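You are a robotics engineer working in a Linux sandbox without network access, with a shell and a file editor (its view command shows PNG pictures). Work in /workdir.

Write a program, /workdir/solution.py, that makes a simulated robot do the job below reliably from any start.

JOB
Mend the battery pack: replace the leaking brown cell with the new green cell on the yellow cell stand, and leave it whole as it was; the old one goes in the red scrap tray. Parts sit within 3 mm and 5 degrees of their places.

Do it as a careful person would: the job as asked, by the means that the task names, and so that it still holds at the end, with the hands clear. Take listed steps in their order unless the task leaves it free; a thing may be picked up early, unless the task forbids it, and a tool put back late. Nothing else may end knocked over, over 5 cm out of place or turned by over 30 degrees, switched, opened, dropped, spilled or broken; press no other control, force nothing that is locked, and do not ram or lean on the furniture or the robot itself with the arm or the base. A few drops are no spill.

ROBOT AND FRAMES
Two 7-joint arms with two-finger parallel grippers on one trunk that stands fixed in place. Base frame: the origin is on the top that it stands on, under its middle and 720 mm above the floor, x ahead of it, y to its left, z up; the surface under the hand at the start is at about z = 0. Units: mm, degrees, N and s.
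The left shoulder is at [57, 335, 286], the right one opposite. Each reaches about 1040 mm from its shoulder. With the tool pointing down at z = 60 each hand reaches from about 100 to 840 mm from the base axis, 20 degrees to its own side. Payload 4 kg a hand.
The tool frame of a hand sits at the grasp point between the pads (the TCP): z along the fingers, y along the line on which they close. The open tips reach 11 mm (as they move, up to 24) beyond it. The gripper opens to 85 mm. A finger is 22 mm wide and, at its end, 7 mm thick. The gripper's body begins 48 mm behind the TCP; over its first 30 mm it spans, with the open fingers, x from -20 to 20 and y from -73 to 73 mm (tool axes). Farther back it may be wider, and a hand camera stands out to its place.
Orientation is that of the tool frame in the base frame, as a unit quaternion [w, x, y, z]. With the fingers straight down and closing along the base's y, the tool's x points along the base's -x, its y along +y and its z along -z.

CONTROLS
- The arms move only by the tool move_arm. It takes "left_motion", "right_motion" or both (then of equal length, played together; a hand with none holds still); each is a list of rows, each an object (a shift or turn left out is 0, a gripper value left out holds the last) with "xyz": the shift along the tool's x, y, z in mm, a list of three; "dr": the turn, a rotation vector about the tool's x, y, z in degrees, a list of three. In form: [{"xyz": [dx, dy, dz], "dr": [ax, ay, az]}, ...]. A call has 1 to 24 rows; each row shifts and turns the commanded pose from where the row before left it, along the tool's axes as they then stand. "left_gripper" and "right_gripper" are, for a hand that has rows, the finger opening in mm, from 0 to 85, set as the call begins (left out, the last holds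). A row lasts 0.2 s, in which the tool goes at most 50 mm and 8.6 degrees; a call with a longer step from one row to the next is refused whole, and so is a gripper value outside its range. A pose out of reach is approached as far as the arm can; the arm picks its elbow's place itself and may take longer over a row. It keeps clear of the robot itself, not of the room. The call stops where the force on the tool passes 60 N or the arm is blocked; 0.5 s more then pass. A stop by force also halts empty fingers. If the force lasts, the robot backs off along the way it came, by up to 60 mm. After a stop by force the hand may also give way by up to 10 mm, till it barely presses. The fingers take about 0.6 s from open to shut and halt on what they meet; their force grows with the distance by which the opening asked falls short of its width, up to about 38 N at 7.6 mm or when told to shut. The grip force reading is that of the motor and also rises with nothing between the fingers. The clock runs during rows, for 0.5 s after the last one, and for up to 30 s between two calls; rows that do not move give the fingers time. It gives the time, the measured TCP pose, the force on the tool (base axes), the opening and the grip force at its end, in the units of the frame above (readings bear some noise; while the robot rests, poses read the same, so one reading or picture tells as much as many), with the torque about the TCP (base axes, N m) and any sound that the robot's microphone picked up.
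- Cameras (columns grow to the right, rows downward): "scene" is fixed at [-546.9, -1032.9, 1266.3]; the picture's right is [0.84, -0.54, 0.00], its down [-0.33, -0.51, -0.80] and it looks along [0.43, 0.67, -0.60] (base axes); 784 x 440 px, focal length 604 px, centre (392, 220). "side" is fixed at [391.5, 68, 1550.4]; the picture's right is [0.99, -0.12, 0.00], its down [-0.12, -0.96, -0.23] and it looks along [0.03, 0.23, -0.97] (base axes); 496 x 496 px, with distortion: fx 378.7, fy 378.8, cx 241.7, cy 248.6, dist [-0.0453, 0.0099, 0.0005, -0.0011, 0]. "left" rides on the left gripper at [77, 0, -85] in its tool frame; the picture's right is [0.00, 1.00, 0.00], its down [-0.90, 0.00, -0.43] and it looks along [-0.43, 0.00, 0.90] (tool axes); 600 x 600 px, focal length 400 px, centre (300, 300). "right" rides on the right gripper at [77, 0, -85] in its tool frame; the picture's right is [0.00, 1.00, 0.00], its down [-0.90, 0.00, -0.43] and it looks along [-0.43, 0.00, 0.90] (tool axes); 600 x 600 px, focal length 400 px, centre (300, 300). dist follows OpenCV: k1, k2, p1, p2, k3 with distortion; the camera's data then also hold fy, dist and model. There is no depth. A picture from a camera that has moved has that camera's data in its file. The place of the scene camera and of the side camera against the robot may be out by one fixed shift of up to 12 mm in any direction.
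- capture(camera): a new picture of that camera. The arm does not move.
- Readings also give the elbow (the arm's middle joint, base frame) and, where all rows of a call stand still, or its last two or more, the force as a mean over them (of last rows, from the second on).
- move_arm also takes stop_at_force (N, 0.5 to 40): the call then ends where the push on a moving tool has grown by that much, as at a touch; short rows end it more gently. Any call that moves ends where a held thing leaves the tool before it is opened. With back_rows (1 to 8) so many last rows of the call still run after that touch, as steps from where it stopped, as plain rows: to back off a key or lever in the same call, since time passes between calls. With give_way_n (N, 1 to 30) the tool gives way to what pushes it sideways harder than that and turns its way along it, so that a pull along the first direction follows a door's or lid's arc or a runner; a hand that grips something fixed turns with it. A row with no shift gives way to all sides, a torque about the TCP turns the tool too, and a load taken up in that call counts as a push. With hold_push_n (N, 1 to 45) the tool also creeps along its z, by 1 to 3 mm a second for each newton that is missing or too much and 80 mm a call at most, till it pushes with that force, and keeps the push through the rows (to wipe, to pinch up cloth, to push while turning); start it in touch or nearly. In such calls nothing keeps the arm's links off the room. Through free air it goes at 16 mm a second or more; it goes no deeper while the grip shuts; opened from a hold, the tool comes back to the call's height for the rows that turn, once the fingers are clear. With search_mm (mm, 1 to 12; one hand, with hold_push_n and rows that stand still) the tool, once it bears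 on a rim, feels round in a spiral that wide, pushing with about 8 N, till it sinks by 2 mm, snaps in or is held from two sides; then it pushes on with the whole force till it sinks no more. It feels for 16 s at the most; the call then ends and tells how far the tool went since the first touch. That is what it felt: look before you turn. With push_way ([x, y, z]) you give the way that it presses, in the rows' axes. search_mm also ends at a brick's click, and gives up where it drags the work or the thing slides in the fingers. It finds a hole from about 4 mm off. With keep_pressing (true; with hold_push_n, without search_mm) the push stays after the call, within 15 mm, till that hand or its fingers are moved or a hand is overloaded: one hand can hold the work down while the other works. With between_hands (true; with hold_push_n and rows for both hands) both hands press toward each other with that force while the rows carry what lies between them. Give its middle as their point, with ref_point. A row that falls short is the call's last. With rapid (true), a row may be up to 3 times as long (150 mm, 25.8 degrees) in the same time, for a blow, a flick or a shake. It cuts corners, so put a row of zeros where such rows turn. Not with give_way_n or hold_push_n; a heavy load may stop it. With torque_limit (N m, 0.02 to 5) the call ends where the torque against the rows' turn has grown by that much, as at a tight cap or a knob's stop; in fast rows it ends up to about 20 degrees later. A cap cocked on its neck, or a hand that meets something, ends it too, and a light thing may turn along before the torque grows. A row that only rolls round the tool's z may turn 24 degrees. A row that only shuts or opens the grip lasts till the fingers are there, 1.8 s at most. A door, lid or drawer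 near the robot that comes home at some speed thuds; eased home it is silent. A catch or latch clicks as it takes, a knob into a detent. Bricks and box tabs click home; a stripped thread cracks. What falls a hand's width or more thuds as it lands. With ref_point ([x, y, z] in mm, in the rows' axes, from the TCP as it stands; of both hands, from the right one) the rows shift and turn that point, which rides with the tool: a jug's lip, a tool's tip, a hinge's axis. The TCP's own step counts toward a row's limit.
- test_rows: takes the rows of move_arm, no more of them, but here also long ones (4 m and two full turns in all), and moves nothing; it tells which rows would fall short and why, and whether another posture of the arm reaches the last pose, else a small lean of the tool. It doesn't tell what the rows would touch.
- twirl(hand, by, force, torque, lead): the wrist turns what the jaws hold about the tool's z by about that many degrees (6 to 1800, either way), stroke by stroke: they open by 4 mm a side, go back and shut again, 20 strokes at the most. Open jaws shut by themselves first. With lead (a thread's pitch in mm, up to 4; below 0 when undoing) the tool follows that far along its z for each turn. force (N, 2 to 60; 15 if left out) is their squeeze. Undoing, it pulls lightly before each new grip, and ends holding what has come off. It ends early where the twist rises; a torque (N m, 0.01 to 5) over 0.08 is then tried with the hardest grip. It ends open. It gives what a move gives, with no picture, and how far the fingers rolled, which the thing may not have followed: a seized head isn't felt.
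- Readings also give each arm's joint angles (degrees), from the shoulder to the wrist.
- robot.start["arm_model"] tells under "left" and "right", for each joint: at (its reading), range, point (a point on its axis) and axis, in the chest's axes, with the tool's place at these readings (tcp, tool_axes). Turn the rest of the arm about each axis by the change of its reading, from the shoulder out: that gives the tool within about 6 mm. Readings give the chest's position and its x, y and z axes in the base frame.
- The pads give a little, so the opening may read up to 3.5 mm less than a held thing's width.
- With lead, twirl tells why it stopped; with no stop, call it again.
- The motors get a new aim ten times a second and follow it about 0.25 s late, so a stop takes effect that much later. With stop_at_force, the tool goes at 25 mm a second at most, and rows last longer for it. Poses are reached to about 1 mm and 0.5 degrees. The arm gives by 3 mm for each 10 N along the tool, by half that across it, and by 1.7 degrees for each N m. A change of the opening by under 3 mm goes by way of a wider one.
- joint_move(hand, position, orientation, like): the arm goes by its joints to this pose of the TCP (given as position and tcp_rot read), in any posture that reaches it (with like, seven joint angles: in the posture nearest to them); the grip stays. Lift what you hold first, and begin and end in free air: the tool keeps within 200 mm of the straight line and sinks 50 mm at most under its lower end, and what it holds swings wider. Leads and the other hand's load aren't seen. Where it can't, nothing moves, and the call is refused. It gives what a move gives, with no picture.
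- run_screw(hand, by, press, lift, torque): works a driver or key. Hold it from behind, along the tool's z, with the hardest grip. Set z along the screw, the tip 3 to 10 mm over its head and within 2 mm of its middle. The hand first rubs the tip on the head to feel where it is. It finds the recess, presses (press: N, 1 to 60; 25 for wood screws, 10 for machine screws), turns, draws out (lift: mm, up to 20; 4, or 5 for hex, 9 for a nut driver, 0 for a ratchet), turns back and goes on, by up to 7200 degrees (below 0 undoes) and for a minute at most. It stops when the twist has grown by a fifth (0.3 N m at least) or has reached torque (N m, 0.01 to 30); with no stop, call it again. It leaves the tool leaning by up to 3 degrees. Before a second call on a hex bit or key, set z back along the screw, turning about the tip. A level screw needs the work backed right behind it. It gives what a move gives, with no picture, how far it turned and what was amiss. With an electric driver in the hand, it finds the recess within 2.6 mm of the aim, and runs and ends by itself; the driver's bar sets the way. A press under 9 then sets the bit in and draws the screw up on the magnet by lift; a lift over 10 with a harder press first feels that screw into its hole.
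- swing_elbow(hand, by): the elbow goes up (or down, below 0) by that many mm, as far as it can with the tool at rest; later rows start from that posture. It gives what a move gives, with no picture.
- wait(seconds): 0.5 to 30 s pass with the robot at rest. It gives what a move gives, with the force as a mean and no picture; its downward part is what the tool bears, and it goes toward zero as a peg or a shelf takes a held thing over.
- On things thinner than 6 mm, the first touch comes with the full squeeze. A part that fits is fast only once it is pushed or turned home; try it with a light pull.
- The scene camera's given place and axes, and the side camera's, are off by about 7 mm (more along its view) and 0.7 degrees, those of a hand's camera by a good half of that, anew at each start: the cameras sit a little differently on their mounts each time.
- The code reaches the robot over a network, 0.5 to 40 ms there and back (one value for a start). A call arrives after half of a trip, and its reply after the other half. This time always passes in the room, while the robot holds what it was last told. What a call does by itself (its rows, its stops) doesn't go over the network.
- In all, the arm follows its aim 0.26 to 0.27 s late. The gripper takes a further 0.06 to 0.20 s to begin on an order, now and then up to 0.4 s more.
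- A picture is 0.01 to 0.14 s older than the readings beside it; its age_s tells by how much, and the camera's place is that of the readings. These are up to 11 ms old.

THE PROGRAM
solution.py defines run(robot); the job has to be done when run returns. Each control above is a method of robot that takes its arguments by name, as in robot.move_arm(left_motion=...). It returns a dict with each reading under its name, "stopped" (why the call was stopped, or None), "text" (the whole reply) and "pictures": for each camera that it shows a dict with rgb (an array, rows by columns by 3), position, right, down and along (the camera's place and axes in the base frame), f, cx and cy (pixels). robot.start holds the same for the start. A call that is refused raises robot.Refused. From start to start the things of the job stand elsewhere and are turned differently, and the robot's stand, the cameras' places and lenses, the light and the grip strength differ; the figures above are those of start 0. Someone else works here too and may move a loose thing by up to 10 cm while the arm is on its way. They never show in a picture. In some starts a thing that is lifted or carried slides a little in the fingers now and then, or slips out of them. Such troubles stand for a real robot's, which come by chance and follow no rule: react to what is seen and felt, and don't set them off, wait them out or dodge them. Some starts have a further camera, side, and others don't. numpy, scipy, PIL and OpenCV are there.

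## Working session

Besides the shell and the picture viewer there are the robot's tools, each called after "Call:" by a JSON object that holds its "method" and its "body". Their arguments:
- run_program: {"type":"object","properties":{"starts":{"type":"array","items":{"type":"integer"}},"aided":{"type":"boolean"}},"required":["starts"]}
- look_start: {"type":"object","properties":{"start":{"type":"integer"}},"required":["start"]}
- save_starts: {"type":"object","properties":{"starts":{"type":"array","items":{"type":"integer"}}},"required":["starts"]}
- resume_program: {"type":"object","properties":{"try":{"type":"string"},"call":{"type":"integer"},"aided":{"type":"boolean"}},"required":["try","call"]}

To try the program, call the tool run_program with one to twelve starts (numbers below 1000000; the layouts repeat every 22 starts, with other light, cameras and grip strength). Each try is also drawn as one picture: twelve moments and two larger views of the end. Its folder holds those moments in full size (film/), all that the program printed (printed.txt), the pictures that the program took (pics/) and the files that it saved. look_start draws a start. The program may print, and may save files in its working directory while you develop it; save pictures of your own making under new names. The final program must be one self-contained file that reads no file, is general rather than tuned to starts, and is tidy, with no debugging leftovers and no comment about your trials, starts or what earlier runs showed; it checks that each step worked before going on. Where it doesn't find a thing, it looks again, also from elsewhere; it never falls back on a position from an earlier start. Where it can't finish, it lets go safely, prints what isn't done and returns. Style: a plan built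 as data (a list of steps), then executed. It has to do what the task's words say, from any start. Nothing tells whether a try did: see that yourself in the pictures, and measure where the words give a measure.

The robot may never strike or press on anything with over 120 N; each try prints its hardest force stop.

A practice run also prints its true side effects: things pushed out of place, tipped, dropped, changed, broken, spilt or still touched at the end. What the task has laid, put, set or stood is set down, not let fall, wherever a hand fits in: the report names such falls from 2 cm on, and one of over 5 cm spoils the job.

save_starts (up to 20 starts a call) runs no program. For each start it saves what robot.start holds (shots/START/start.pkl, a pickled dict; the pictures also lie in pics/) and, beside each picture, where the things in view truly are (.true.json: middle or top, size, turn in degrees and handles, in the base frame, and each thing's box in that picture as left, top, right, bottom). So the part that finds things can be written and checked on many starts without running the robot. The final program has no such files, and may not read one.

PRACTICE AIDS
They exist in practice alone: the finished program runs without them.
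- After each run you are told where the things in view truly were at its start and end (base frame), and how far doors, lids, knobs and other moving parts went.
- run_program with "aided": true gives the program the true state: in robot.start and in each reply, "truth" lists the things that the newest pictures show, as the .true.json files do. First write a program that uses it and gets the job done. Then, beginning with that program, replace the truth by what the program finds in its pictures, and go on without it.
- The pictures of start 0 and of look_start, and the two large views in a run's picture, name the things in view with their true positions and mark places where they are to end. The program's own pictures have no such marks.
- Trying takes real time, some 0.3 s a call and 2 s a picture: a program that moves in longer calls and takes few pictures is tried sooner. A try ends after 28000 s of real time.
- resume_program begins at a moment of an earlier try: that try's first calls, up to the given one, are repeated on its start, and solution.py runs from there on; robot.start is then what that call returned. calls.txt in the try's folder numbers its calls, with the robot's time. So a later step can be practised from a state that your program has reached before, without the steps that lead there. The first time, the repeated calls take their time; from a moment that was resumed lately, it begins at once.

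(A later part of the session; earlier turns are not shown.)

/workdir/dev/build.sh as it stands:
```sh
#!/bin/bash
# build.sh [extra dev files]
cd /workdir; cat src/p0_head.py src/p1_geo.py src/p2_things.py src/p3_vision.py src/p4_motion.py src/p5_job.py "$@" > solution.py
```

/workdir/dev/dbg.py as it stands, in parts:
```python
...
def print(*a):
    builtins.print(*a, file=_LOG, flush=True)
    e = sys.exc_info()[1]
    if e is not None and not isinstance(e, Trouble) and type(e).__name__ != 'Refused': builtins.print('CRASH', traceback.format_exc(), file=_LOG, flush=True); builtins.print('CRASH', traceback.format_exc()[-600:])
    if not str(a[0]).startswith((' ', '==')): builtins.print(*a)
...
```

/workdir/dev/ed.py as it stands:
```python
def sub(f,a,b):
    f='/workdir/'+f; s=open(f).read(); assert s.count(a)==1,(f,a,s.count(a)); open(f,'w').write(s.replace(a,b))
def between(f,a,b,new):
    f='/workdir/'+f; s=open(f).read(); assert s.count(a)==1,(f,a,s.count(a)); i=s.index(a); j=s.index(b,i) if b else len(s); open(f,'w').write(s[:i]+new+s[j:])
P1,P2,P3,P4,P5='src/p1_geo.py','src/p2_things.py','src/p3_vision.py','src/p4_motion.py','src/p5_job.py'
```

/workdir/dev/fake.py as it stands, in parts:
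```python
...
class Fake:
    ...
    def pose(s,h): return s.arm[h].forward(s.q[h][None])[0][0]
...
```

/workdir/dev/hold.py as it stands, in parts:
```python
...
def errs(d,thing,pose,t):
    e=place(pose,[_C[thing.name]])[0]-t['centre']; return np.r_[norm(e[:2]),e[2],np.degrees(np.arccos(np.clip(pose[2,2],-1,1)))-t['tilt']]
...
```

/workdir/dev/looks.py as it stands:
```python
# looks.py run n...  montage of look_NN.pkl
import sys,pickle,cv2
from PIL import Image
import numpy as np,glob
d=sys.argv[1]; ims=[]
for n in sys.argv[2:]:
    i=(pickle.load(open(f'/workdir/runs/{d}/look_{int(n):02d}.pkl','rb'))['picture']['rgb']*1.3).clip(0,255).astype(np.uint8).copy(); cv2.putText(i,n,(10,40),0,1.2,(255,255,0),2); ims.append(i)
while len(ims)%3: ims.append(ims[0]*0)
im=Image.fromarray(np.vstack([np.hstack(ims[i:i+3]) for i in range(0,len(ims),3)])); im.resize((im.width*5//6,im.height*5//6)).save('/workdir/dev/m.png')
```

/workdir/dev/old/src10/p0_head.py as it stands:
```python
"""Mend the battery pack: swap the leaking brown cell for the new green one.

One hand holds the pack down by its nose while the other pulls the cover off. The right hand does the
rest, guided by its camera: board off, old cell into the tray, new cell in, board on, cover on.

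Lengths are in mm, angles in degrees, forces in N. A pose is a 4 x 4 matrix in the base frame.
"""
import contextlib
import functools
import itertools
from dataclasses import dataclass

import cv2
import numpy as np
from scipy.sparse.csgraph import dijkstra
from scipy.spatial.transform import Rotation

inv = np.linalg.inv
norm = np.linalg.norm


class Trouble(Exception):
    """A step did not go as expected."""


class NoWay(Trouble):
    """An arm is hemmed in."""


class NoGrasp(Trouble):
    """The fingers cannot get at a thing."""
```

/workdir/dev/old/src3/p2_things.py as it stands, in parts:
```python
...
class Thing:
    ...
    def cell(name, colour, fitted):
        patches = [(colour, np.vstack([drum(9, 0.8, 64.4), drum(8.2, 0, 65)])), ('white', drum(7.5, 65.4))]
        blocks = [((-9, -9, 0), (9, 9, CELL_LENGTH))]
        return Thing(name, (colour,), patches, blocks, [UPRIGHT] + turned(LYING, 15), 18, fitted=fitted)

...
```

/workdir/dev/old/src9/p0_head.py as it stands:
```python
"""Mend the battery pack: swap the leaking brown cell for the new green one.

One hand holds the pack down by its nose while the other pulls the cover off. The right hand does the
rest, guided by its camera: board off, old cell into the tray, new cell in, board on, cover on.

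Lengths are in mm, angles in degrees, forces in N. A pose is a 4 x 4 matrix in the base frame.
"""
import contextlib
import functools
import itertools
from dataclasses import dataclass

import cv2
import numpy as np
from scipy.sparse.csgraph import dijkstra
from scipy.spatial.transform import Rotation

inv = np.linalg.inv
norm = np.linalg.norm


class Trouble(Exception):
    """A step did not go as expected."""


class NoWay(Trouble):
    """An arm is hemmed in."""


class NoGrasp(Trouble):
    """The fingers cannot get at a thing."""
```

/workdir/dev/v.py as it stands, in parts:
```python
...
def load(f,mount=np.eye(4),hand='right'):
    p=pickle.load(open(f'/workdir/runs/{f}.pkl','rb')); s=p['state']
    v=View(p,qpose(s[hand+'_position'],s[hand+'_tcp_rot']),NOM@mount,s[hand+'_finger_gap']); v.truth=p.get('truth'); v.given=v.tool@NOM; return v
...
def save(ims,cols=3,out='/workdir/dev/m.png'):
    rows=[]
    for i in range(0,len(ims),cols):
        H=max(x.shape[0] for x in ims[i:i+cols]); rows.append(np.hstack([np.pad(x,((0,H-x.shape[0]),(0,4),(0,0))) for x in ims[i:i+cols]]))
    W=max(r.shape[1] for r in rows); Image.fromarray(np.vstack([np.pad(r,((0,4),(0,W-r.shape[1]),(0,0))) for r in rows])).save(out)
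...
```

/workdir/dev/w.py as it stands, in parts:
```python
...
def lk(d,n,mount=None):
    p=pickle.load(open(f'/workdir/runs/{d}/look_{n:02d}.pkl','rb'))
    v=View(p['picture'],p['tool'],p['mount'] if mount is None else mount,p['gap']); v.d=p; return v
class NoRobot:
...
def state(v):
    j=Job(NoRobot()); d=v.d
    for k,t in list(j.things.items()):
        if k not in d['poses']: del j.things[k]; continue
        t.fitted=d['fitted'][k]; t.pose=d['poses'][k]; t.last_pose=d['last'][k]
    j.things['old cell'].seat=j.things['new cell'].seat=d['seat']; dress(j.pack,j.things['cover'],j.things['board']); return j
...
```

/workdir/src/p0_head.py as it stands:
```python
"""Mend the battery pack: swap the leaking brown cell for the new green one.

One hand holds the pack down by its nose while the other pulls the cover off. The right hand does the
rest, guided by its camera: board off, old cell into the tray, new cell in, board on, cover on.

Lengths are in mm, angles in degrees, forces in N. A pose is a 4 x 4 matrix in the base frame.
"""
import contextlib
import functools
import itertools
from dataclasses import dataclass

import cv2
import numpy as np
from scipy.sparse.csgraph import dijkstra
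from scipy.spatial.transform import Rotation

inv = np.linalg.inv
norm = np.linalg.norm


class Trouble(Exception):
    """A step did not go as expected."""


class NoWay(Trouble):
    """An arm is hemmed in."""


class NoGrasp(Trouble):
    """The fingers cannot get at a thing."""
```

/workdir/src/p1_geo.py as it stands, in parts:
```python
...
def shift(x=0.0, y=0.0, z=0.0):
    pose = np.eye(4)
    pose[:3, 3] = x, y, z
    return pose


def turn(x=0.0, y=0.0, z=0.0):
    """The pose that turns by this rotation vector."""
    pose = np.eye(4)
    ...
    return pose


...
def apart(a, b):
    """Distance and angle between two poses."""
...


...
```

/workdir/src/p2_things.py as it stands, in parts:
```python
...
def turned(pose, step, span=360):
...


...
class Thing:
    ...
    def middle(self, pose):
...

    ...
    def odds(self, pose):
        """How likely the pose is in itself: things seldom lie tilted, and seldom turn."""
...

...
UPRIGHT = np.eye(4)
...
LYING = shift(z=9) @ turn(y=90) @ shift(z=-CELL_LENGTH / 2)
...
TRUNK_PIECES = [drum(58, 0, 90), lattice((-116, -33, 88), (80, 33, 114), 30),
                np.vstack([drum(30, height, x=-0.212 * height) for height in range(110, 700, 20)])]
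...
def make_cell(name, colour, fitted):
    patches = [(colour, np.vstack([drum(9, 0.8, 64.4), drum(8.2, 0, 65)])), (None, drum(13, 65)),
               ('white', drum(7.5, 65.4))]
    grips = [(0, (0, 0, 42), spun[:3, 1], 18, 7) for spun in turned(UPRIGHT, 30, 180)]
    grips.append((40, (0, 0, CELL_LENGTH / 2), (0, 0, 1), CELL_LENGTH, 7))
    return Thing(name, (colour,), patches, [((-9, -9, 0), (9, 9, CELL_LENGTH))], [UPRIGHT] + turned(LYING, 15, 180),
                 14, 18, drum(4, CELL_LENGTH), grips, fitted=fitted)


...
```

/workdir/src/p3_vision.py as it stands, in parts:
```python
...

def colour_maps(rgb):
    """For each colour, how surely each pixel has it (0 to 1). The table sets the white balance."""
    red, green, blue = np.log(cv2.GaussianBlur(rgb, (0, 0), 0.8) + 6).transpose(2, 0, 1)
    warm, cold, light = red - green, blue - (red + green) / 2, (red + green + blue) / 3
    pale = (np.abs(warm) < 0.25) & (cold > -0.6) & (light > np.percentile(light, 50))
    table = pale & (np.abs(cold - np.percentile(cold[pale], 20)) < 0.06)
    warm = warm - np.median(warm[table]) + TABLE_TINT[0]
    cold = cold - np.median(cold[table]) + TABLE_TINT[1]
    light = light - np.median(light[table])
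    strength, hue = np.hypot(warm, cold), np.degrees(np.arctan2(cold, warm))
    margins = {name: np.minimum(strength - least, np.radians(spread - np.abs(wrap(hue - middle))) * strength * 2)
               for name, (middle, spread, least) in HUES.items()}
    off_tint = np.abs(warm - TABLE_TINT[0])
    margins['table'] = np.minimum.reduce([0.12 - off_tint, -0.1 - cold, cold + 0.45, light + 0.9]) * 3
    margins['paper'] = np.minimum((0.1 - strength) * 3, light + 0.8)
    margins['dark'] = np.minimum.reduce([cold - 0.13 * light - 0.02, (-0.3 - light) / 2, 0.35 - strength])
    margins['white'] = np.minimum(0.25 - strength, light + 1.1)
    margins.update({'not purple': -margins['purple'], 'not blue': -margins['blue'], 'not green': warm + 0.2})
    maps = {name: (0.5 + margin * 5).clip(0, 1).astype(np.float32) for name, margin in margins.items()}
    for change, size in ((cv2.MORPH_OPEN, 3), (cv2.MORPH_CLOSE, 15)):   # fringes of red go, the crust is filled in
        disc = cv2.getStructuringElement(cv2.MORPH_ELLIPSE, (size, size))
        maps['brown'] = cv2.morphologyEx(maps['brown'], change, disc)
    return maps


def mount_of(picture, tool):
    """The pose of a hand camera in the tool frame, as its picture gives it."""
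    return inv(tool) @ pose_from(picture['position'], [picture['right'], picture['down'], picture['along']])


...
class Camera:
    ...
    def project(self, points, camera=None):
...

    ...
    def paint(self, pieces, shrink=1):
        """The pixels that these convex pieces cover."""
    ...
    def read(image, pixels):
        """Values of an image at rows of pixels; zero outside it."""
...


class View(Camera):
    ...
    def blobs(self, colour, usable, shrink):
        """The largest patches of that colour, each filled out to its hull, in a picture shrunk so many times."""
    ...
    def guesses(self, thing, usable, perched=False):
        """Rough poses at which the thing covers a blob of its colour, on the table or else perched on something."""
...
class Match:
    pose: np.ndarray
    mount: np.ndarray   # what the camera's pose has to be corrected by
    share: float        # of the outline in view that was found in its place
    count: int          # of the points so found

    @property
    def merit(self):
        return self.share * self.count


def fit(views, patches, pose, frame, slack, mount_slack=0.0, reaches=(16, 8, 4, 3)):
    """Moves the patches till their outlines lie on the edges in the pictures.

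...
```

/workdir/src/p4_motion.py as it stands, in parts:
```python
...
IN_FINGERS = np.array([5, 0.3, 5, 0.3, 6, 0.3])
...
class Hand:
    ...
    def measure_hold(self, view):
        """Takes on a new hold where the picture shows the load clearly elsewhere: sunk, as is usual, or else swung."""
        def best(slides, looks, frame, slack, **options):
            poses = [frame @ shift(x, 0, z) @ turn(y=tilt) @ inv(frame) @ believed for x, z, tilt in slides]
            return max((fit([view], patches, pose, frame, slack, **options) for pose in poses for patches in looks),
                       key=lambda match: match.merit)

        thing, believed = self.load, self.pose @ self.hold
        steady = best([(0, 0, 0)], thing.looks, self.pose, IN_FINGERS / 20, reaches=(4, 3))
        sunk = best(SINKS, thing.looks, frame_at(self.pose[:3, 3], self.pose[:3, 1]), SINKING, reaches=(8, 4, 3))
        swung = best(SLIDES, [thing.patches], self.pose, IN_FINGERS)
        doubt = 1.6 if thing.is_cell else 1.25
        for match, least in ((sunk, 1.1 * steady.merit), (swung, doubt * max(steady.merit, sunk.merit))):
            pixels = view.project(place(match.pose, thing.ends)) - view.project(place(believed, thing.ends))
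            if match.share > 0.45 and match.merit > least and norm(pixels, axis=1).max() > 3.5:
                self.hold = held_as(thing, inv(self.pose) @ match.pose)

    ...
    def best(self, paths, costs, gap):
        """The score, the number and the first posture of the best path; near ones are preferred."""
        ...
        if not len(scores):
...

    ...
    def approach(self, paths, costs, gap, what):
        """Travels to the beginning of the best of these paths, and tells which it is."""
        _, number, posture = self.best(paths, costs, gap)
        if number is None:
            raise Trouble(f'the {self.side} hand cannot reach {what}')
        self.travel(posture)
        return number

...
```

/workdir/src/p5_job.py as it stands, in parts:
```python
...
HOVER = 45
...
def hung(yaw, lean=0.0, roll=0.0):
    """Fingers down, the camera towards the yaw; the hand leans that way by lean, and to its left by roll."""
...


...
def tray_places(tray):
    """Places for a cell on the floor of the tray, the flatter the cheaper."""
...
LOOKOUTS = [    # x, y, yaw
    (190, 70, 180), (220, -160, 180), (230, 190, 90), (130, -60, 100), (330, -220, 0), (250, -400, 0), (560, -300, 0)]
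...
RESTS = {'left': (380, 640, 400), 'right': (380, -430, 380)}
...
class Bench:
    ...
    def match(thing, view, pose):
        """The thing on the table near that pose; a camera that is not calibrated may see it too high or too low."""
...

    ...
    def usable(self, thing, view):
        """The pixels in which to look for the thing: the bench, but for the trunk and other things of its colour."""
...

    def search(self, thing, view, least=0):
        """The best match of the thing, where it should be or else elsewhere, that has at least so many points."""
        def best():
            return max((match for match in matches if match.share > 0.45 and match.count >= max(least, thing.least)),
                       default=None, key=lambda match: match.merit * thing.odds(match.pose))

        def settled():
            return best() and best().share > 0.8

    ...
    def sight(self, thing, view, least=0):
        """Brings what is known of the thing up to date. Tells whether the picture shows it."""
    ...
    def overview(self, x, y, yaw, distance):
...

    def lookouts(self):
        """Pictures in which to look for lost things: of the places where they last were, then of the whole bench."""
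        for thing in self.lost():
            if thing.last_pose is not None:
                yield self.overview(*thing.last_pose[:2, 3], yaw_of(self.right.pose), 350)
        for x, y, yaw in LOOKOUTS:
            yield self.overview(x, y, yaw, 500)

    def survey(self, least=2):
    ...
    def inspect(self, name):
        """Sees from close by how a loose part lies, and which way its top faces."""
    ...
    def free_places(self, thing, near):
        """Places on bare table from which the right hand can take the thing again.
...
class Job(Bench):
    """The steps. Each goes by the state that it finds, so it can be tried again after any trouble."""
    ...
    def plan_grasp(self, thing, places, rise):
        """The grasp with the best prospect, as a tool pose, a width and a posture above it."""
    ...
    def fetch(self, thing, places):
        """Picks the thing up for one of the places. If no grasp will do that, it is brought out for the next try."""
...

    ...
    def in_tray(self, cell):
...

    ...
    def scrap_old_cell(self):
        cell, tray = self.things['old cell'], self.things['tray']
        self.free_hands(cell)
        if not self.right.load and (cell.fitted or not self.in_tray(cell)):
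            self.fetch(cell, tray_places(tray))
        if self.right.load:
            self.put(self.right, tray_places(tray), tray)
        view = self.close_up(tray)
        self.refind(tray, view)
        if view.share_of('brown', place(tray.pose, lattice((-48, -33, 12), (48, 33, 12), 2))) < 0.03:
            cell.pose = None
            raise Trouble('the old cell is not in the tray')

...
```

```bash
cd /workdir; cat > dev/t0.py <<'E'
exec(open('/workdir/dev/ed.py').read())
sub(P4,"if match.share > 0.45 and match.merit > least and norm(pixels, axis=1).max() > 3.5:",
 "if match.share > 0.45 and match.count > 30 and match.merit > least and norm(pixels, axis=1).max() > 3.5:")
sub(P2,"""    grips = [(0, (0, 0, 42), spun[:3, 1], 18, 7) for spun in turned(UPRIGHT, 30, 180)]
""","""    grips = [(cost, (0, 0, z), spun[:3, 1], 18, 7)
             for cost, z in ((0, 42), (20, 57), (30, 8)) for spun in turned(UPRIGHT, 30, 180)]
""")
sub(P3,"""    margins.update({'not purple': -margins['purple'], 'not blue': -margins['blue'], 'not green': warm + 0.2})
""","""    margins.update({'not ' + name: -margins[name] for name in ('purple', 'blue', 'brown')}, **{'not green': warm + 0.2})
""")
sub(P5,"""        if not self.right.load and (cell.fitted or not self.in_tray(cell)):
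            self.fetch(cell, tray_places(tray))
""","""        if not self.right.load and not cell.fitted:
            self.inspect('old cell')
        if not self.right.load and (cell.fitted or not self.in_tray(cell)):
            self.fetch(cell, tray_places(tray))
""")
sub(P5,"""        for x, y, yaw in LOOKOUTS:
            yield self.overview(x, y, yaw, 500)
""","""        for (swivel, distance), (x, y, yaw) in itertools.product(((0, 500), (-70, 380)), LOOKOUTS):
            with contextlib.suppress(NoWay):
                yield self.overview(x, y, yaw + swivel, distance)
""")
sub(P4,"raise Trouble(f'the {self.side} hand cannot reach {what}')","raise NoWay(f'the {self.side} hand cannot reach {what}')")
sub('src/p0_head.py','"""An arm is hemmed in."""','"""An arm cannot get to where it should."""')
E
python dev/t0.py; cat > dev/t.py <<'E'
exec(open('/workdir/dev/w.py').read())
v=lk('045_start2260',64); j=state(v); h=j.right; h.load=j.things['board']; h.hold=v.d['hold']; h.pose=v.tool; h0=h.hold
h.measure_hold(v); print('hold change',apart(h0,h.hold))
for mask in (0,1):
  for d,ns in (('045_start2235',(22,24,25,26,27,28,29,30,31)),('045_start2271',(21,22,23,24,25,27,28,29,30,31))):
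    for n in ns:
        v=lk(d,n); j=state(v); t=j.things['old cell']; t.pose=None; t.fitted=False
        if j.pack.pose is None: continue
        if mask: v.free&=~v.paint(TRUNK_PIECES[1:])
        m=j.search(t,v); ts=[x for x in v.d['truth'] if 'brown' in x['name']]
        print(mask,d,n,(round(m.share,2),m.count,t.middle(m.pose),m.pose[:3,2].round(2).tolist()) if m else None,[(x['centre'],x['yaw'],x['tilt']) for x in ts])
E
python dev/t.py; python dev/looks.py 045_start2271 21 22 25 27 30 31
```

```text
hold change (np.float64(14.637984770600605), np.float64(11.232987182210353))
0 045_start2235 22 (np.float64(0.48), np.int64(34), array([66.4, 26.9,  9. ]), [0.05, -1.0, -0.0]) [([66.0, 27.0, 9.0], 3.0, 90)]
0 045_start2235 24 (np.float64(0.53), np.int64(16), array([64. , 31.3, 32.5]), [0.0, -0.0, -1.0]) [([64.0, 3.0, 9.0], -2.0, 90)]
0 045_start2235 25 (np.float64(0.69), np.int64(51), array([63.5,  2.4,  9. ]), [-0.03, -1.0, -0.0]) [([64.0, 3.0, 9.0], -2.0, 90)]
0 045_start2235 26 None [([64.0, 3.0, 9.0], -2.0, 90)]
0 045_start2235 27 (np.float64(0.72), np.int64(33), array([62.7,  2.4,  9. ]), [-0.03, -1.0, -0.0]) [([64.0, 3.0, 9.0], -2.0, 90)]
0 045_start2235 28 None [([64.0, 3.0, 9.0], -2.0, 90)]
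0 045_start2235 29 None [([64.0, 3.0, 9.0], -2.0, 90)]
0 045_start2235 30 (np.float64(0.46), np.int64(16), array([ 64.5, -16.4,  32.5]), [0.0, 0.0, 1.0]) [([64.0, 3.0, 9.0], -2.0, 90)]
0 045_start2235 31 (np.float64(0.68), np.int64(58), array([63.5,  3.6,  9. ]), [-0.03, -1.0, -0.0]) [([64.0, 3.0, 9.0], -2.0, 90)]
0 045_start2271 21 None [([58.0, -1.0, 9.0], -138.0, 90)]
0 045_start2271 22 None [([58.0, -1.0, 9.0], -138.0, 90)]
0 045_start2271 23 None [([58.0, -1.0, 9.0], -138.0, 90)]
0 045_start2271 24 (np.float64(0.73), np.int64(24), array([ 70.4, -22.2,  37. ]), [0.17, 0.12, -0.98]) [([58.0, -1.0, 9.0], -138.0, 90)]
0 045_start2271 25 (np.float64(0.56), np.int64(15), array([ 73.4, -18.2,   9. ]), [0.67, -0.74, -0.0]) [([58.0, -1.0, 9.0], -138.0, 90)]
0 045_start2271 27 None [([54.0, 20.0, 9.0], -130.0, 90)]
0 045_start2271 28 None [([54.0, 20.0, 9.0], -130.0, 90)]
0 045_start2271 29 None [([54.0, 20.0, 9.0], -130.0, 90)]
0 045_start2271 30 (np.float64(0.56), np.int64(24), array([55.3, 21.2,  9. ]), [0.68, -0.73, -0.0]) [([54.0, 20.0, 9.0], -130.0, 90)]
0 045_start2271 31 None [([54.0, 20.0, 9.0], -130.0, 90)]
1 045_start2235 22 (np.float64(0.64), np.int64(28), array([66.3, 26.9,  9. ]), [-0.05, 1.0, 0.0]) [([66.0, 27.0, 9.0], 3.0, 90)]
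1 045_start2235 24 None [([64.0, 3.0, 9.0], -2.0, 90)]
1 045_start2235 25 (np.float64(0.79), np.int64(44), array([63.6,  2.3,  9. ]), [-0.03, -1.0, -0.0]) [([64.0, 3.0, 9.0], -2.0, 90)]
1 045_start2235 26 None [([64.0, 3.0, 9.0], -2.0, 90)]
1 045_start2235 27 (np.float64(0.72), np.int64(33), array([62.7,  2.4,  9. ]), [-0.03, -1.0, -0.0]) [([64.0, 3.0, 9.0], -2.0, 90)]
1 045_start2235 28 (np.float64(0.71), np.int64(15), array([64.7, 23.3, 32.5]), [-0.0, -0.0, -1.0]) [([64.0, 3.0, 9.0], -2.0, 90)]
1 045_start2235 29 None [([64.0, 3.0, 9.0], -2.0, 90)]
1 045_start2235 30 (np.float64(0.93), np.int64(14), array([ 64.6, -15.6,  32.5]), [0.0, -0.0, -1.0]) [([64.0, 3.0, 9.0], -2.0, 90)]
1 045_start2235 31 (np.float64(0.72), np.int64(36), array([63.7,  3.5,  9. ]), [-0.03, -1.0, -0.0]) [([64.0, 3.0, 9.0], -2.0, 90)]
1 045_start2271 21 None [([58.0, -1.0, 9.0], -138.0, 90)]
1 045_start2271 22 None [([58.0, -1.0, 9.0], -138.0, 90)]
1 045_start2271 23 None [([58.0, -1.0, 9.0], -138.0, 90)]
1 045_start2271 24 (np.float64(0.89), np.int64(17), array([59.3,  1.4,  9. ]), [-0.6, 0.8, 0.0]) [([58.0, -1.0, 9.0], -138.0, 90)]
1 045_start2271 25 None [([58.0, -1.0, 9.0], -138.0, 90)]
1 045_start2271 27 (np.float64(0.46), np.int64(24), array([55.3, 20.5,  9. ]), [0.62, -0.78, -0.0]) [([54.0, 20.0, 9.0], -130.0, 90)]
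1 045_start2271 28 None [([54.0, 20.0, 9.0], -130.0, 90)]
1 045_start2271 29 None [([54.0, 20.0, 9.0], -130.0, 90)]
1 045_start2271 30 (np.float64(0.56), np.int64(24), array([55.3, 21.2,  9. ]), [0.68, -0.73, -0.0]) [([54.0, 20.0, 9.0], -130.0, 90)]
1 045_start2271 31 None [([54.0, 20.0, 9.0], -130.0, 90)]
```

View /workdir/dev/m.png

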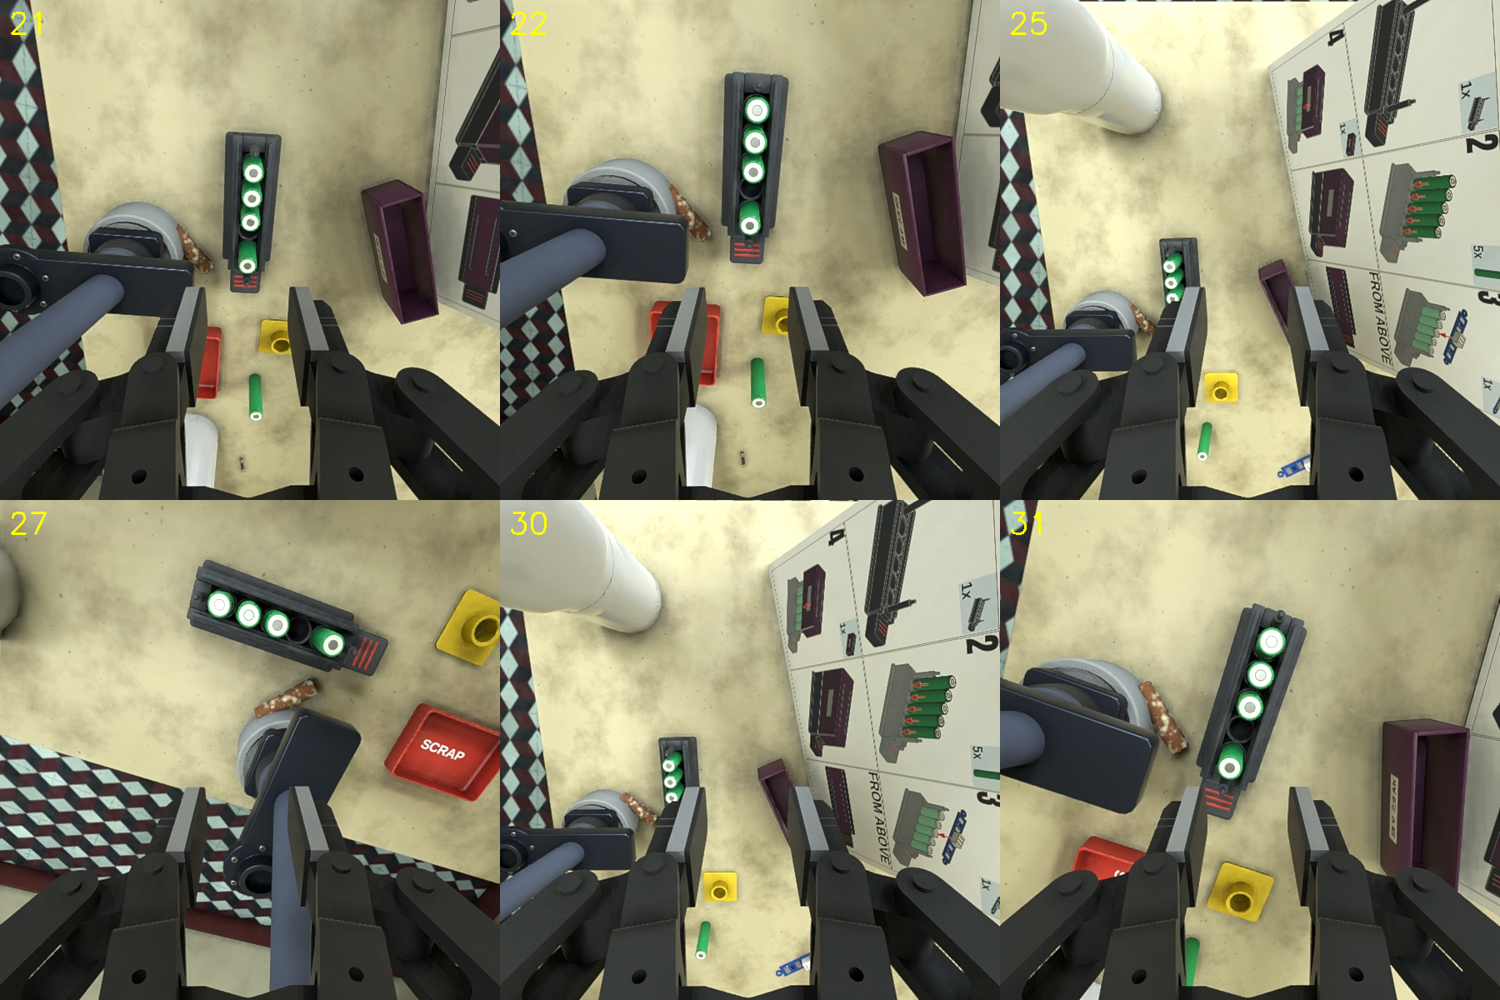

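```bash
cd /workdir; cat > dev/t.py <<'E'
exec(open('/workdir/dev/w.py').read())
ims=[]
for d,n in (('045_start2271',31),('045_start2271',27),('045_start2271',22),('045_start2235',26),('045_start2235',31),('045_start2235',28)):
    v=lk(d,n); j=state(v); t=j.things['old cell']; t.pose=None; t.fitted=False
    tr=[x for x in v.d['truth'] if 'brown' in x['name']][0]
    us=j.usable(t,v); g=v.guesses(t,us)
    px=v.project(np.array([tr['centre']]))[0]; print(d,n,px,len(g),[b.sum() for b in v.blobs('brown',us,1)])
    for p in g:
        m=j.match(t,v,p); print('  ',t.middle(p),p[:3,2].round(1),round(m.share,2),m.count,t.middle(m.pose))
    x,y=px.astype(int); sl=np.s_[max(y-65,0):y+65,x-65:x+65]
    ims.append(np.vstack([v.rgb[sl]*1.3,np.dstack([v.maps['brown'][sl],v.maps['red'][sl],us[sl]])*255]).clip(0,255))
im=np.hstack(ims).astype(np.uint8); Image.fromarray(cv2.resize(im,None,fx=2,fy=2,interpolation=0)).save('/workdir/dev/m.png')
E
python dev/t.py
```

```text
045_start2271 31 [193.4 260.4] 6 [np.int64(1797)]
   [57.  17.5  9. ] [-0.7  0.7  0. ] 0.42 32 [54.  19.1  9. ]
   [57.  17.5  9. ] [ 0.7 -0.7 -0. ] 0.42 32 [54.  19.1  9. ]
   [56.9 18.1  9. ] [-0.7  0.7  0. ] 0.42 32 [54.  19.1  9. ]
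   [56.9 18.1  9. ] [ 0.7 -0.7 -0. ] 0.4 31 [53.9 19.   9. ]
   [56.2 19.8  9. ] [-0.6  0.8  0. ] 0.34 26 [55.3 20.6  9. ]
   [56.2 19.8  9. ] [ 0.6 -0.8 -0. ] 0.34 26 [55.1 20.5  9. ]
045_start2271 27 [341.2 241.1] 4 [np.int64(1317)]
   [56.8 18.7  9. ] [-0.8  0.6  0. ] 0.43 28 [54.1 19.5  9. ]
   [56.8 18.7  9. ] [ 0.8 -0.6 -0. ] 0.4 26 [55.3 18.5  9. ]
   [56.4 20.3  9. ] [-0.7  0.7  0. ] 0.43 28 [54.4 19.3  9. ]
   [56.4 20.3  9. ] [ 0.7 -0.7 -0. ] 0.43 28 [54.3 19.3  9. ]
045_start2271 22 [223.  256.8] 6 [np.int64(1083)]
   [61.7 -1.5  9. ] [-0.6  0.8  0. ] 0.23 15 [58.8  4.2  9. ]
   [61.7 -1.5  9. ] [ 0.6 -0.8 -0. ] 0.25 16 [58.3  3.5  9. ]
   [58.9  1.7  9. ] [-0.5  0.9  0. ] 0.36 23 [60.1  5.2  9. ]
   [58.9  1.7  9. ] [ 0.5 -0.9 -0. ] 0.36 23 [61.1  3.9  9. ]
   [63.  -5.8  9. ] [-0.7  0.7  0. ] 0.36 23 [57.9 -0.7  9. ]
   [63.  -5.8  9. ] [ 0.7 -0.7 -0. ] 0.34 22 [57.7 -0.5  9. ]
045_start2235 26 [322.7 240.8] 6 [np.int64(3930)]
   [62.1  5.5  9. ] [0.1 1.  0. ] 0.24 24 [63.6  2.5  9. ]
   [62.1  5.5  9. ] [-0.1 -1.  -0. ] 0.38 36 [63.8  3.3  9. ]
   [63.2  1.7  9. ] [-0.  1.  0.] 0.22 22 [63.7  2.3  9. ]
   [63.2  1.7  9. ] [ 0. -1. -0.] 0.37 35 [63.8  3.3  9. ]
   [64.2  0.5  9. ] [-0.1  1.   0. ] 0.26 25 [63.6  2.2  9. ]
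   [64.2  0.5  9. ] [ 0.1 -1.  -0. ] 0.38 36 [63.8  3.3  9. ]
045_start2235 31 [243.9  96.9] 2 [np.int64(3074)]
   [63.4  2.9  9. ] [0. 1. 0.] 0.68 58 [63.5  3.6  9. ]
   [63.4  2.9  9. ] [-0. -1. -0.] 0.68 58 [63.5  3.6  9. ]
045_start2235 28 [312.6 263.8] 8 [np.int64(667)]
   [65.   3.4  9. ] [-0.1  1.   0. ] 0.41 23 [62.9  2.6  9. ]
   [65.   3.4  9. ] [ 0.1 -1.  -0. ] 0.41 20 [62.9  1.9  9. ]
   [66.7 -1.4  9. ] [-0.1  1.   0. ] 0.32 18 [62.8 -2.9  9. ]
   [66.7 -1.4  9. ] [ 0.1 -1.  -0. ] 0.43 21 [62.9  1.9  9. ]
   [66.1  3.2  9. ] [-0.  1.  0.] 0.37 21 [62.9  2.1  9. ]
   [66.1  3.2  9. ] [ 0. -1. -0.] 0.41 20 [62.9  2.   9. ]
   [67.6 14.1 32.5] [0. 0. 1.] 0.26 9 [64.  10.1 32.5]
   [67.6 14.1 32.5] [-0. -0. -1.] 0.12 4 [65.1 14.2 32.5]
```

View /workdir/dev/m.png

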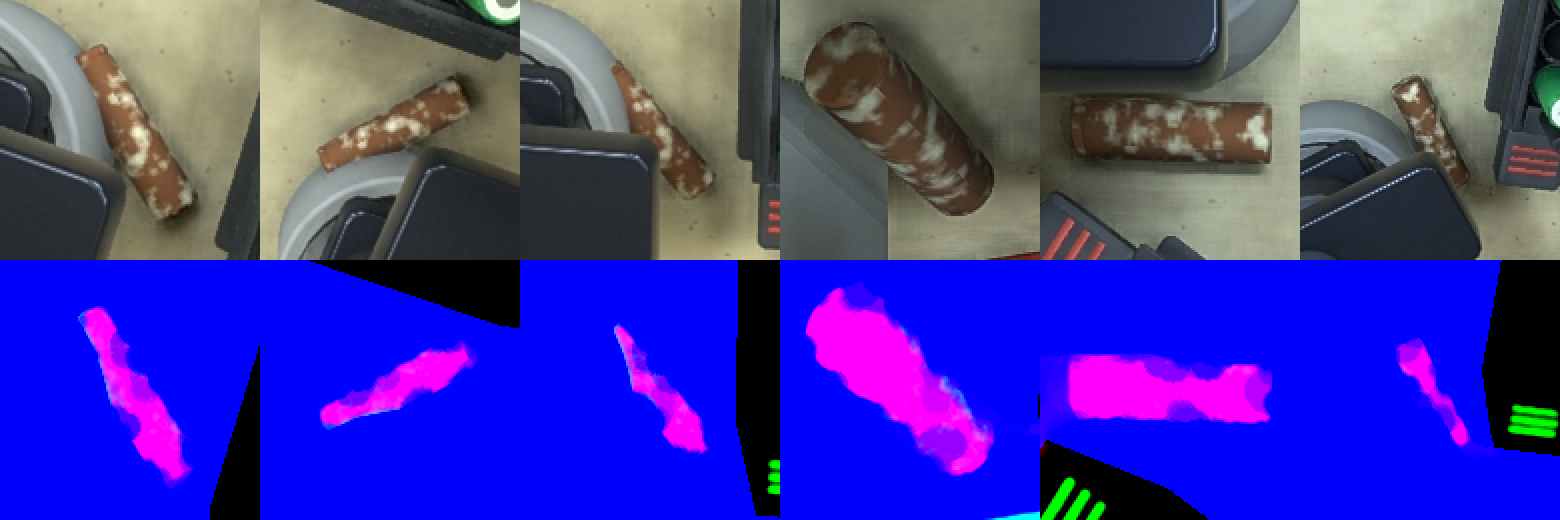

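```bash
cd /workdir; cat > dev/evalold.py <<'E'
exec(open('/workdir/dev/w.py').read())
import collections,re
size=int(sys.argv[1]); mask=int(sys.argv[2])
src=open('/workdir/src/p3_vision.py').read(); src=src[src.index('def colour_maps'):src.index('def mount_of')]
exec(re.sub(r'MORPH_CLOSE, \d+',f'MORPH_CLOSE, {size}',src))
if not os.path.exists('/tmp/oldlist.pkl'):
    L=[]
    for f in sorted(glob.glob('/workdir/runs/04[0-9]*/look_*.pkl')+glob.glob('/workdir/runs/03[7-9]*/look_*.pkl')):
        p=pickle.load(open(f,'rb'))
        if not p.get('truth') or p['fitted']['old cell'] or p['side']!='right': continue
        tr=[x for x in p['truth'] if 'brown' in x['name']]; tray=p['poses']['tray']
        if not tr: continue
        intray=tray is not None and norm(np.array(tr[0]['centre'][:2])-tray[:2,3])<45 and p['load']!='old cell'
        if not intray: L.append((f.split('/')[-2],int(f[-6:-4]),p['load']=='old cell'))
    pickle.dump(L,open('/tmp/oldlist.pkl','wb'))
L=pickle.load(open('/tmp/oldlist.pkl','rb'))
res=collections.Counter(); sh=[]; hs=[]; he=[]; errs=[]
for d,n,held in L:
    if held and hash((n,int(d[-2:])))%2: continue
    v=lk(d,n); j=state(v); t=j.things['old cell']; c=np.array([x for x in v.d['truth'] if 'brown' in x['name']][0]['centre'])
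    if held:
        h=j.right; h.load=t; h.hold=v.d['hold']; h.pose=v.tool; h.measure_hold(v)
        m=fit([v],t.patches,h.pose@h.hold,h.pose,IN_FINGERS/20,reaches=(4,3)); hs.append(m.share); he.append(norm(t.middle(h.pose@h.hold)-c)); continue
    if j.pack.pose is None or not (v.read(v.free,v.project(c[None])[None])>0.9).all(): continue
    t.pose=None
    if mask: v.free&=~v.paint(TRUNK_PIECES[1:])
    m=j.search(t,v)
    if not m: res['miss']+=1
    elif norm(t.middle(m.pose)-c)>8: res['wrong']+=1; print(d,n,round(m.share,2),m.count,t.middle(m.pose),c)
    else: res['ok']+=1; sh.append(m.share); errs.append(norm(t.middle(m.pose)-c))
print(size,mask,res,'share',np.percentile(sh,[10,50]).round(2).tolist(),'err',np.percentile(errs,[50,90,100]),'held',len(hs),np.percentile(hs,[10,50]).round(2).tolist(),np.percentile(he,[50,90,100]))
E
timeout 570 python dev/evalold.py 15 0
```

```text
045_start2235 24 0.53 16 [64.  31.3 32.5] [64.  3.  9.]
045_start2235 30 0.46 16 [ 64.5 -16.4  32.5] [64.  3.  9.]
045_start2271 24 0.73 24 [ 70.4 -22.2  37. ] [58. -1.  9.]
045_start2271 25 0.56 15 [ 73.4 -18.2   9. ] [58. -1.  9.]
15 0 Counter({'ok': 61, 'miss': 18, 'wrong': 4}) share [0.52, 0.66] err [0.8 1.8 4.3] held 99 [0.63, 0.78] [0.7 1.3 3.1]
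```

```bash
cd /workdir; (timeout 570 python dev/evalold.py 41 0 > /tmp/e1.txt; timeout 300 python dev/evalold.py 27 1 >> /tmp/e1.txt) & timeout 570 python dev/evalold.py 41 1 > /tmp/e2.txt; wait; cat /tmp/e1.txt /tmp/e2.txt
```

```text
045_start2235 24 0.5 15 [64.3 31.7 32.5] [64.  3.  9.]
045_start2235 27 0.81 38 [88.9 24.8 69.4] [64.  3.  9.]
045_start2235 30 0.56 19 [ 64.6 -16.5  32.5] [64.  3.  9.]
045_start2271 25 0.54 15 [ 71.1 -15.7   9. ] [58. -1.  9.]
41 0 Counter({'ok': 67, 'miss': 12, 'wrong': 4}) share [0.51, 0.7] err [0.8 2.  4.3] held 99 [0.6, 0.76] [0.7 1.3 3.5]
044_start2257 19 0.65 28 [ 57.7 -68.2   9. ] [ 68. -65.   9.]
045_start2235 27 0.8 36 [66.6  4.9 18. ] [64.  3.  9.]
045_start2271 25 0.61 14 [ 72.6 -16.2   9. ] [58. -1.  9.]
27 1 Counter({'ok': 68, 'miss': 12, 'wrong': 3}) share [0.52, 0.69] err [0.8 2.7 7.1] held 99 [0.62, 0.76] [0.7 1.3 3.5]
044_start2257 19 0.7 31 [ 57.7 -68.    9. ] [ 68. -65.   9.]
045_start2235 27 0.84 38 [68.4  6.  21.6] [64.  3.  9.]
045_start2271 25 0.46 17 [51.1  4.7  9. ] [58. -1.  9.]
41 1 Counter({'ok': 68, 'miss': 12, 'wrong': 3}) share [0.53, 0.74] err [0.8 2.6 6. ] held 99 [0.6, 0.76] [0.7 1.3 3.5]
```

```bash
cd /workdir; cat > dev/t0.py <<'E'
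exec(open('/workdir/dev/ed.py').read())
sub(P2,"""    @property
    def looks(self):""",'''    @property
    def crispness(self):
        """How much of its outline shows at best: crust breaks that of the old cell."""
        return 0.75 if self.name == 'old cell' else 1

    @property
    def looks(self):''')
sub(P5,"""            return max((match for match in matches if match.share > 0.45 and match.count >= max(least, thing.least)),
                       default=None, key=lambda match: match.merit * thing.odds(match.pose))
""","""            return max((match for match in matches
                        if match.share > 0.45 * thing.crispness and match.count >= max(least, thing.least)),
                       default=None, key=lambda match: match.merit * thing.odds(match.pose))
""")
sub(P5,"return best() and best().share > 0.8","return best() and best().share > 0.8 * thing.crispness")
E
python dev/t0.py; (timeout 280 python dev/evalold.py 15 0 > /tmp/e1.txt; timeout 280 python dev/evalold.py 27 1 >> /tmp/e1.txt) & timeout 280 python dev/evalold.py 27 0 > /tmp/e2.txt; timeout 280 python dev/evalold.py 41 0 >> /tmp/e2.txt; wait; cat /tmp/e1.txt /tmp/e2.txt
```

```text
045_start2235 24 0.53 16 [64.  31.3 32.5] [64.  3.  9.]
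045_start2235 30 0.44 15 [ 64.8 -16.1  32.5] [64.  3.  9.]
045_start2271 24 0.73 24 [ 70.4 -22.2  37. ] [58. -1.  9.]
045_start2271 25 0.56 15 [ 73.4 -18.2   9. ] [58. -1.  9.]
15 0 Counter({'ok': 71, 'miss': 8, 'wrong': 4}) share [0.43, 0.65] err [0.8 1.8 5.8] held 99 [0.63, 0.78] [0.7 1.3 3.1]
044_start2257 19 0.65 28 [ 57.7 -68.2   9. ] [ 68. -65.   9.]
045_start2271 25 0.61 14 [ 72.6 -16.2   9. ] [58. -1.  9.]
27 1 Counter({'ok': 72, 'miss': 9, 'wrong': 2}) share [0.49, 0.69] err [0.8 2.9 7.1] held 99 [0.62, 0.76] [0.7 1.3 3.5]
045_start2235 24 0.57 17 [64.1 31.6 32.5] [64.  3.  9.]
045_start2235 30 0.5 17 [ 64.5 -16.1  32.5] [64.  3.  9.]
045_start2271 25 0.43 18 [52.3  5.1  9. ] [58. -1.  9.]
27 0 Counter({'ok': 71, 'miss': 9, 'wrong': 3}) share [0.44, 0.67] err [0.8 2.2 4.3] held 99 [0.62, 0.76] [0.7 1.3 3.5]
045_start2235 24 0.5 15 [64.3 31.7 32.5] [64.  3.  9.]
045_start2235 30 0.56 19 [ 64.6 -16.5  32.5] [64.  3.  9.]
045_start2271 24 0.34 19 [ 80.3 -25.    9. ] [58. -1.  9.]
045_start2271 25 0.54 15 [ 71.1 -15.7   9. ] [58. -1.  9.]
41 0 Counter({'ok': 71, 'miss': 8, 'wrong': 4}) share [0.48, 0.68] err [0.8 1.7 4.3] held 99 [0.6, 0.76] [0.7 1.3 3.5]
```

```bash
cd /workdir; cat > dev/t.py <<'E'
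exec(open('/workdir/dev/w.py').read())
_fit=fit
def fit(*a,**k):
    m=_fit(*a,**k); M.append(m); return m
for d,n,name in (('045_start2260',64,'board'),('045_start2260',63,'board'),('044_start2235',48,'cover'),('044_start2265',50,'cover'),('045_start2259',14,'board')):
    M=[]
    v=lk(d,n); j=state(v); h=j.right; h.load=j.things[name]; h.hold=v.d['hold']; h.pose=v.tool; h0=h.hold
    h.measure_hold(v); print(d,n,'hold change',np.round(apart(h0,h.hold),1),[(round(float(m.share),2),int(m.count)) for m in M])
fit=_fit
import collections
res=collections.Counter()
for d in sorted(glob.glob('/workdir/runs/04[1-5]*'))[::2]:
    d=os.path.basename(d); j=Job(NoRobot())
    for n in (1,2,3,4):
        try: v=lk(d,n)
        except Exception: break
        for k in ('leaflet','pack','tray'):
            if j.things[k].pose is None: j.sight(j.things[k],v)
        t=j.things['old cell']; t.fitted=False
        m=j.search(t,v); res[bool(m)]+=1
        if m: print(d,n,m.share,m.count,m.pose[:3,3])
print(res)
E
python dev/t.py
```

```text
045_start2260 64 hold change [14.6 11.2] [(0.31, 17), (0.3, 19), (0.22, 12), (0.19, 10), (0.19, 10), (0.0, 0), (0.0, 0), (0.37, 25), (0.39, 26), (0.24, 12), (0.4, 27), (0.05, 4), (0.41, 26), (0.37, 23), (0.1, 10), (0.63, 33)]
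045_start2260 63 hold change [0. 0.] [(0.26, 15), (0.21, 12), (0.23, 13), (0.19, 10), (0.01, 1), (0.0, 0), (0.05, 5), (0.23, 12), (0.33, 22), (0.37, 25), (0.36, 21), (0.36, 23), (0.33, 22), (0.14, 6), (0.04, 5), (0.25, 10)]
044_start2235 48 hold change [4.2 2.2] [(0.71, 76), (0.71, 76), (0.7, 75), (0.23, 27), (0.69, 75), (0.25, 30), (0.26, 31), (0.91, 105), (0.89, 101), (0.9, 103), (0.9, 104), (0.89, 102), (0.9, 104), (0.9, 104), (0.89, 102), (0.12, 24)]
044_start2265 50 hold change [5.2 2.5] [(0.02, 2), (0.49, 40), (0.48, 40), (0.48, 40), (0.06, 5), (0.0, 0), (0.01, 1), (0.92, 78), (0.92, 79), (0.92, 79), (0.92, 79), (0.88, 72), (0.91, 78), (0.93, 79), (0.16, 20), (0.0, 0)]
045_start2259 14 hold change [3.1 0.7] [(0.6, 100), (0.66, 111), (0.66, 111), (0.67, 113), (0.59, 100), (0.68, 114), (0.53, 88), (0.99, 169), (0.87, 143), (0.82, 131), (0.59, 86), (0.47, 84), (0.99, 169), (0.8, 126), (0.4, 63), (0.86, 139)]
Counter({False: 96})
```

```bash
cd /workdir; cat > dev/t0.py <<'E'
exec(open('/workdir/dev/ed.py').read())
sub(P4,"""        doubt = 1.6 if thing.is_cell else 1.25
""","""        share, doubt = (0.45, 1.6) if thing.is_cell else (0.7, 1.25)
""")
sub(P4,"if match.share > 0.45 and match.count > 30","if match.share > share and match.count > 30")
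E
python dev/t0.py; cat > dev/t.py <<'E'
exec(open('/workdir/dev/w.py').read())
def lying(c,yaw): return shift(c[0],c[1],0)@turn(z=yaw+90)@LYING
for d,n,c,yaw in (('045_start2235',22,(66,27),3),('045_start2235',25,(64,3),-2),('045_start2271',21,(58,-1),-138),('045_start2271',30,(54,20),-130),('044_start2260',29,(45,-87),-96)):
    v=lk(d,n); j=state(v); t=j.things['new cell' if '2260' in d else 'old cell']; t.pose=lying(c,yaw); j.bare[:]=True
    j.left.q=j.left.best(np.array([shift(*RESTS['left'])@hung(y) for y in range(0,360,30)])[:,None],0,85)[2]
    out=[]
    for places in (tray_places(j.things['tray']),j.free_places(t,t.pose)):
        t0=time.time()
        try:
            tool,w,q=j.plan_grasp(t,places,HOVER); out.append((tool[:3,3],round(np.degrees(np.arccos(-tool[2,2]))),w,round(time.time()-t0,1)))
        except NoGrasp: out.append(None)
    print(d,c,out)
E
python dev/t.py; cat dev/mc2.py | head -60
```

```text
045_start2235 (66, 27) [(array([64.3, 58.5, 28.3]), 20, 18, 0.6), (array([64.3, 58.5, 28.3]), 20, 18, 0.6)]
045_start2235 (64, 3) [None, None]
045_start2271 (58, -1) [None, None]
045_start2271 (54, 20) [None, None]
044_start2260 (45, -87) [None, None]
exec(open('/workdir/dev/mc.py').read().split("if __name__=='__main__':\n  for i in map")[0])
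TRIES=3
_rec=Job.take_stock
def rec(s):
    for t in s.lost():
        if t.last_pose is not None: s.P[t.name]=t.last_pose; s.log.append('push>%.0f,%.0f'%tuple(place(t.last_pose,t.points()).mean(0)[:2]))
    _rec(s)
Job.take_stock=rec
def snap(j):
    objs=[j.left,j.right,*j.things.values(),j.R]; S=[{k:(dict(v) if isinstance(v,dict) and k in('q','gap') else v) for k,v in o.__dict__.items()} for o in objs]; P=dict(j.P)
    def back():
        for o,s in zip(objs,S): o.__dict__.update({k:(dict(v) if isinstance(v,dict) and k in('q','gap') else v) for k,v in s.items()})
        j.P.clear(); j.P.update(P); j.log.clear()
    return back
def trials(i,n,only=None):
    j=harness(i,upto=8); rng=np.random.default_rng(i); steps={st[2]:st for st in PLAN if st[1] is Job.fit_in}
    for name in ('new cell','board','cover'):
        t=j.things[name]; home=t.pose.copy(); back=snap(j)
        for k in range(n):
            kind,pose=landing(j,t,rng,home[:2,3])
            if only and only!=(name.split()[-1],k): continue
            j.log.clear(); t.pose=t.last_pose=j.P[name]=pose; t0=time.time(); t1=j.R.t
            ok=attempt(j,*steps[name]); m=place(pose,t.points()).mean(0)
            builtins.print('MC',i,name.split()[-1],k,kind,'ok' if ok else 'NO',m[:2],place(inv(j.pack.pose),[m])[0,:2],f'cpu{time.time()-t0:.0f} sim{j.R.t-t1:.0f}',' '.join(x.split(': ')[-1] if x.startswith('!!') else x for x in j.log),flush=True)
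            if only: return j
            back()
        attempt(j,*steps[name])
if __name__=='__main__':
  for i in map(int,sys.argv[2:]): trials(i,int(sys.argv[1]))
```

```bash
cd /workdir; dev/build.sh dev/dbg.py dev/rdrop.py; awk 'length>120' src/*.py; (timeout 550 python dev/fake.py 2 8 2>&1 | cut -c1-120 > /tmp/f1.txt) & (timeout 550 python dev/fake.py 12 19 2>&1 | cut -c1-120 > /tmp/f2.txt); wait; cat /tmp/f1.txt /tmp/f2.txt | tail
```

```text
2 cpu32 sim335 c168 p41 m224 hold44 l^cover:12 v40,125l12t0h102 r^board:0 v215,250l0t0h114 r^old:13 v36,-198l49t62h109 r
8 cpu24 sim323 c158 p37 m243 hold44 l^cover:0 v315,-250l0t0h123 r^board:0 v215,150l0t0h114 r^old:13 v36,-198l49t62h109 r
12 cpu34 sim392 c201 p45 m225 hold44 l^cover:12 v340,-225l12t0h97 r^board:0 v390,-325l0t0h146 r^old:13 v36,-198l49t62h10
19 cpu21 sim290 c149 p37 m243 hold44 l^cover:0 v340,-225l0t0h102 r^board:0 v115,100l0t0h114 r^old:13 v36,-198l49t62h108 
```

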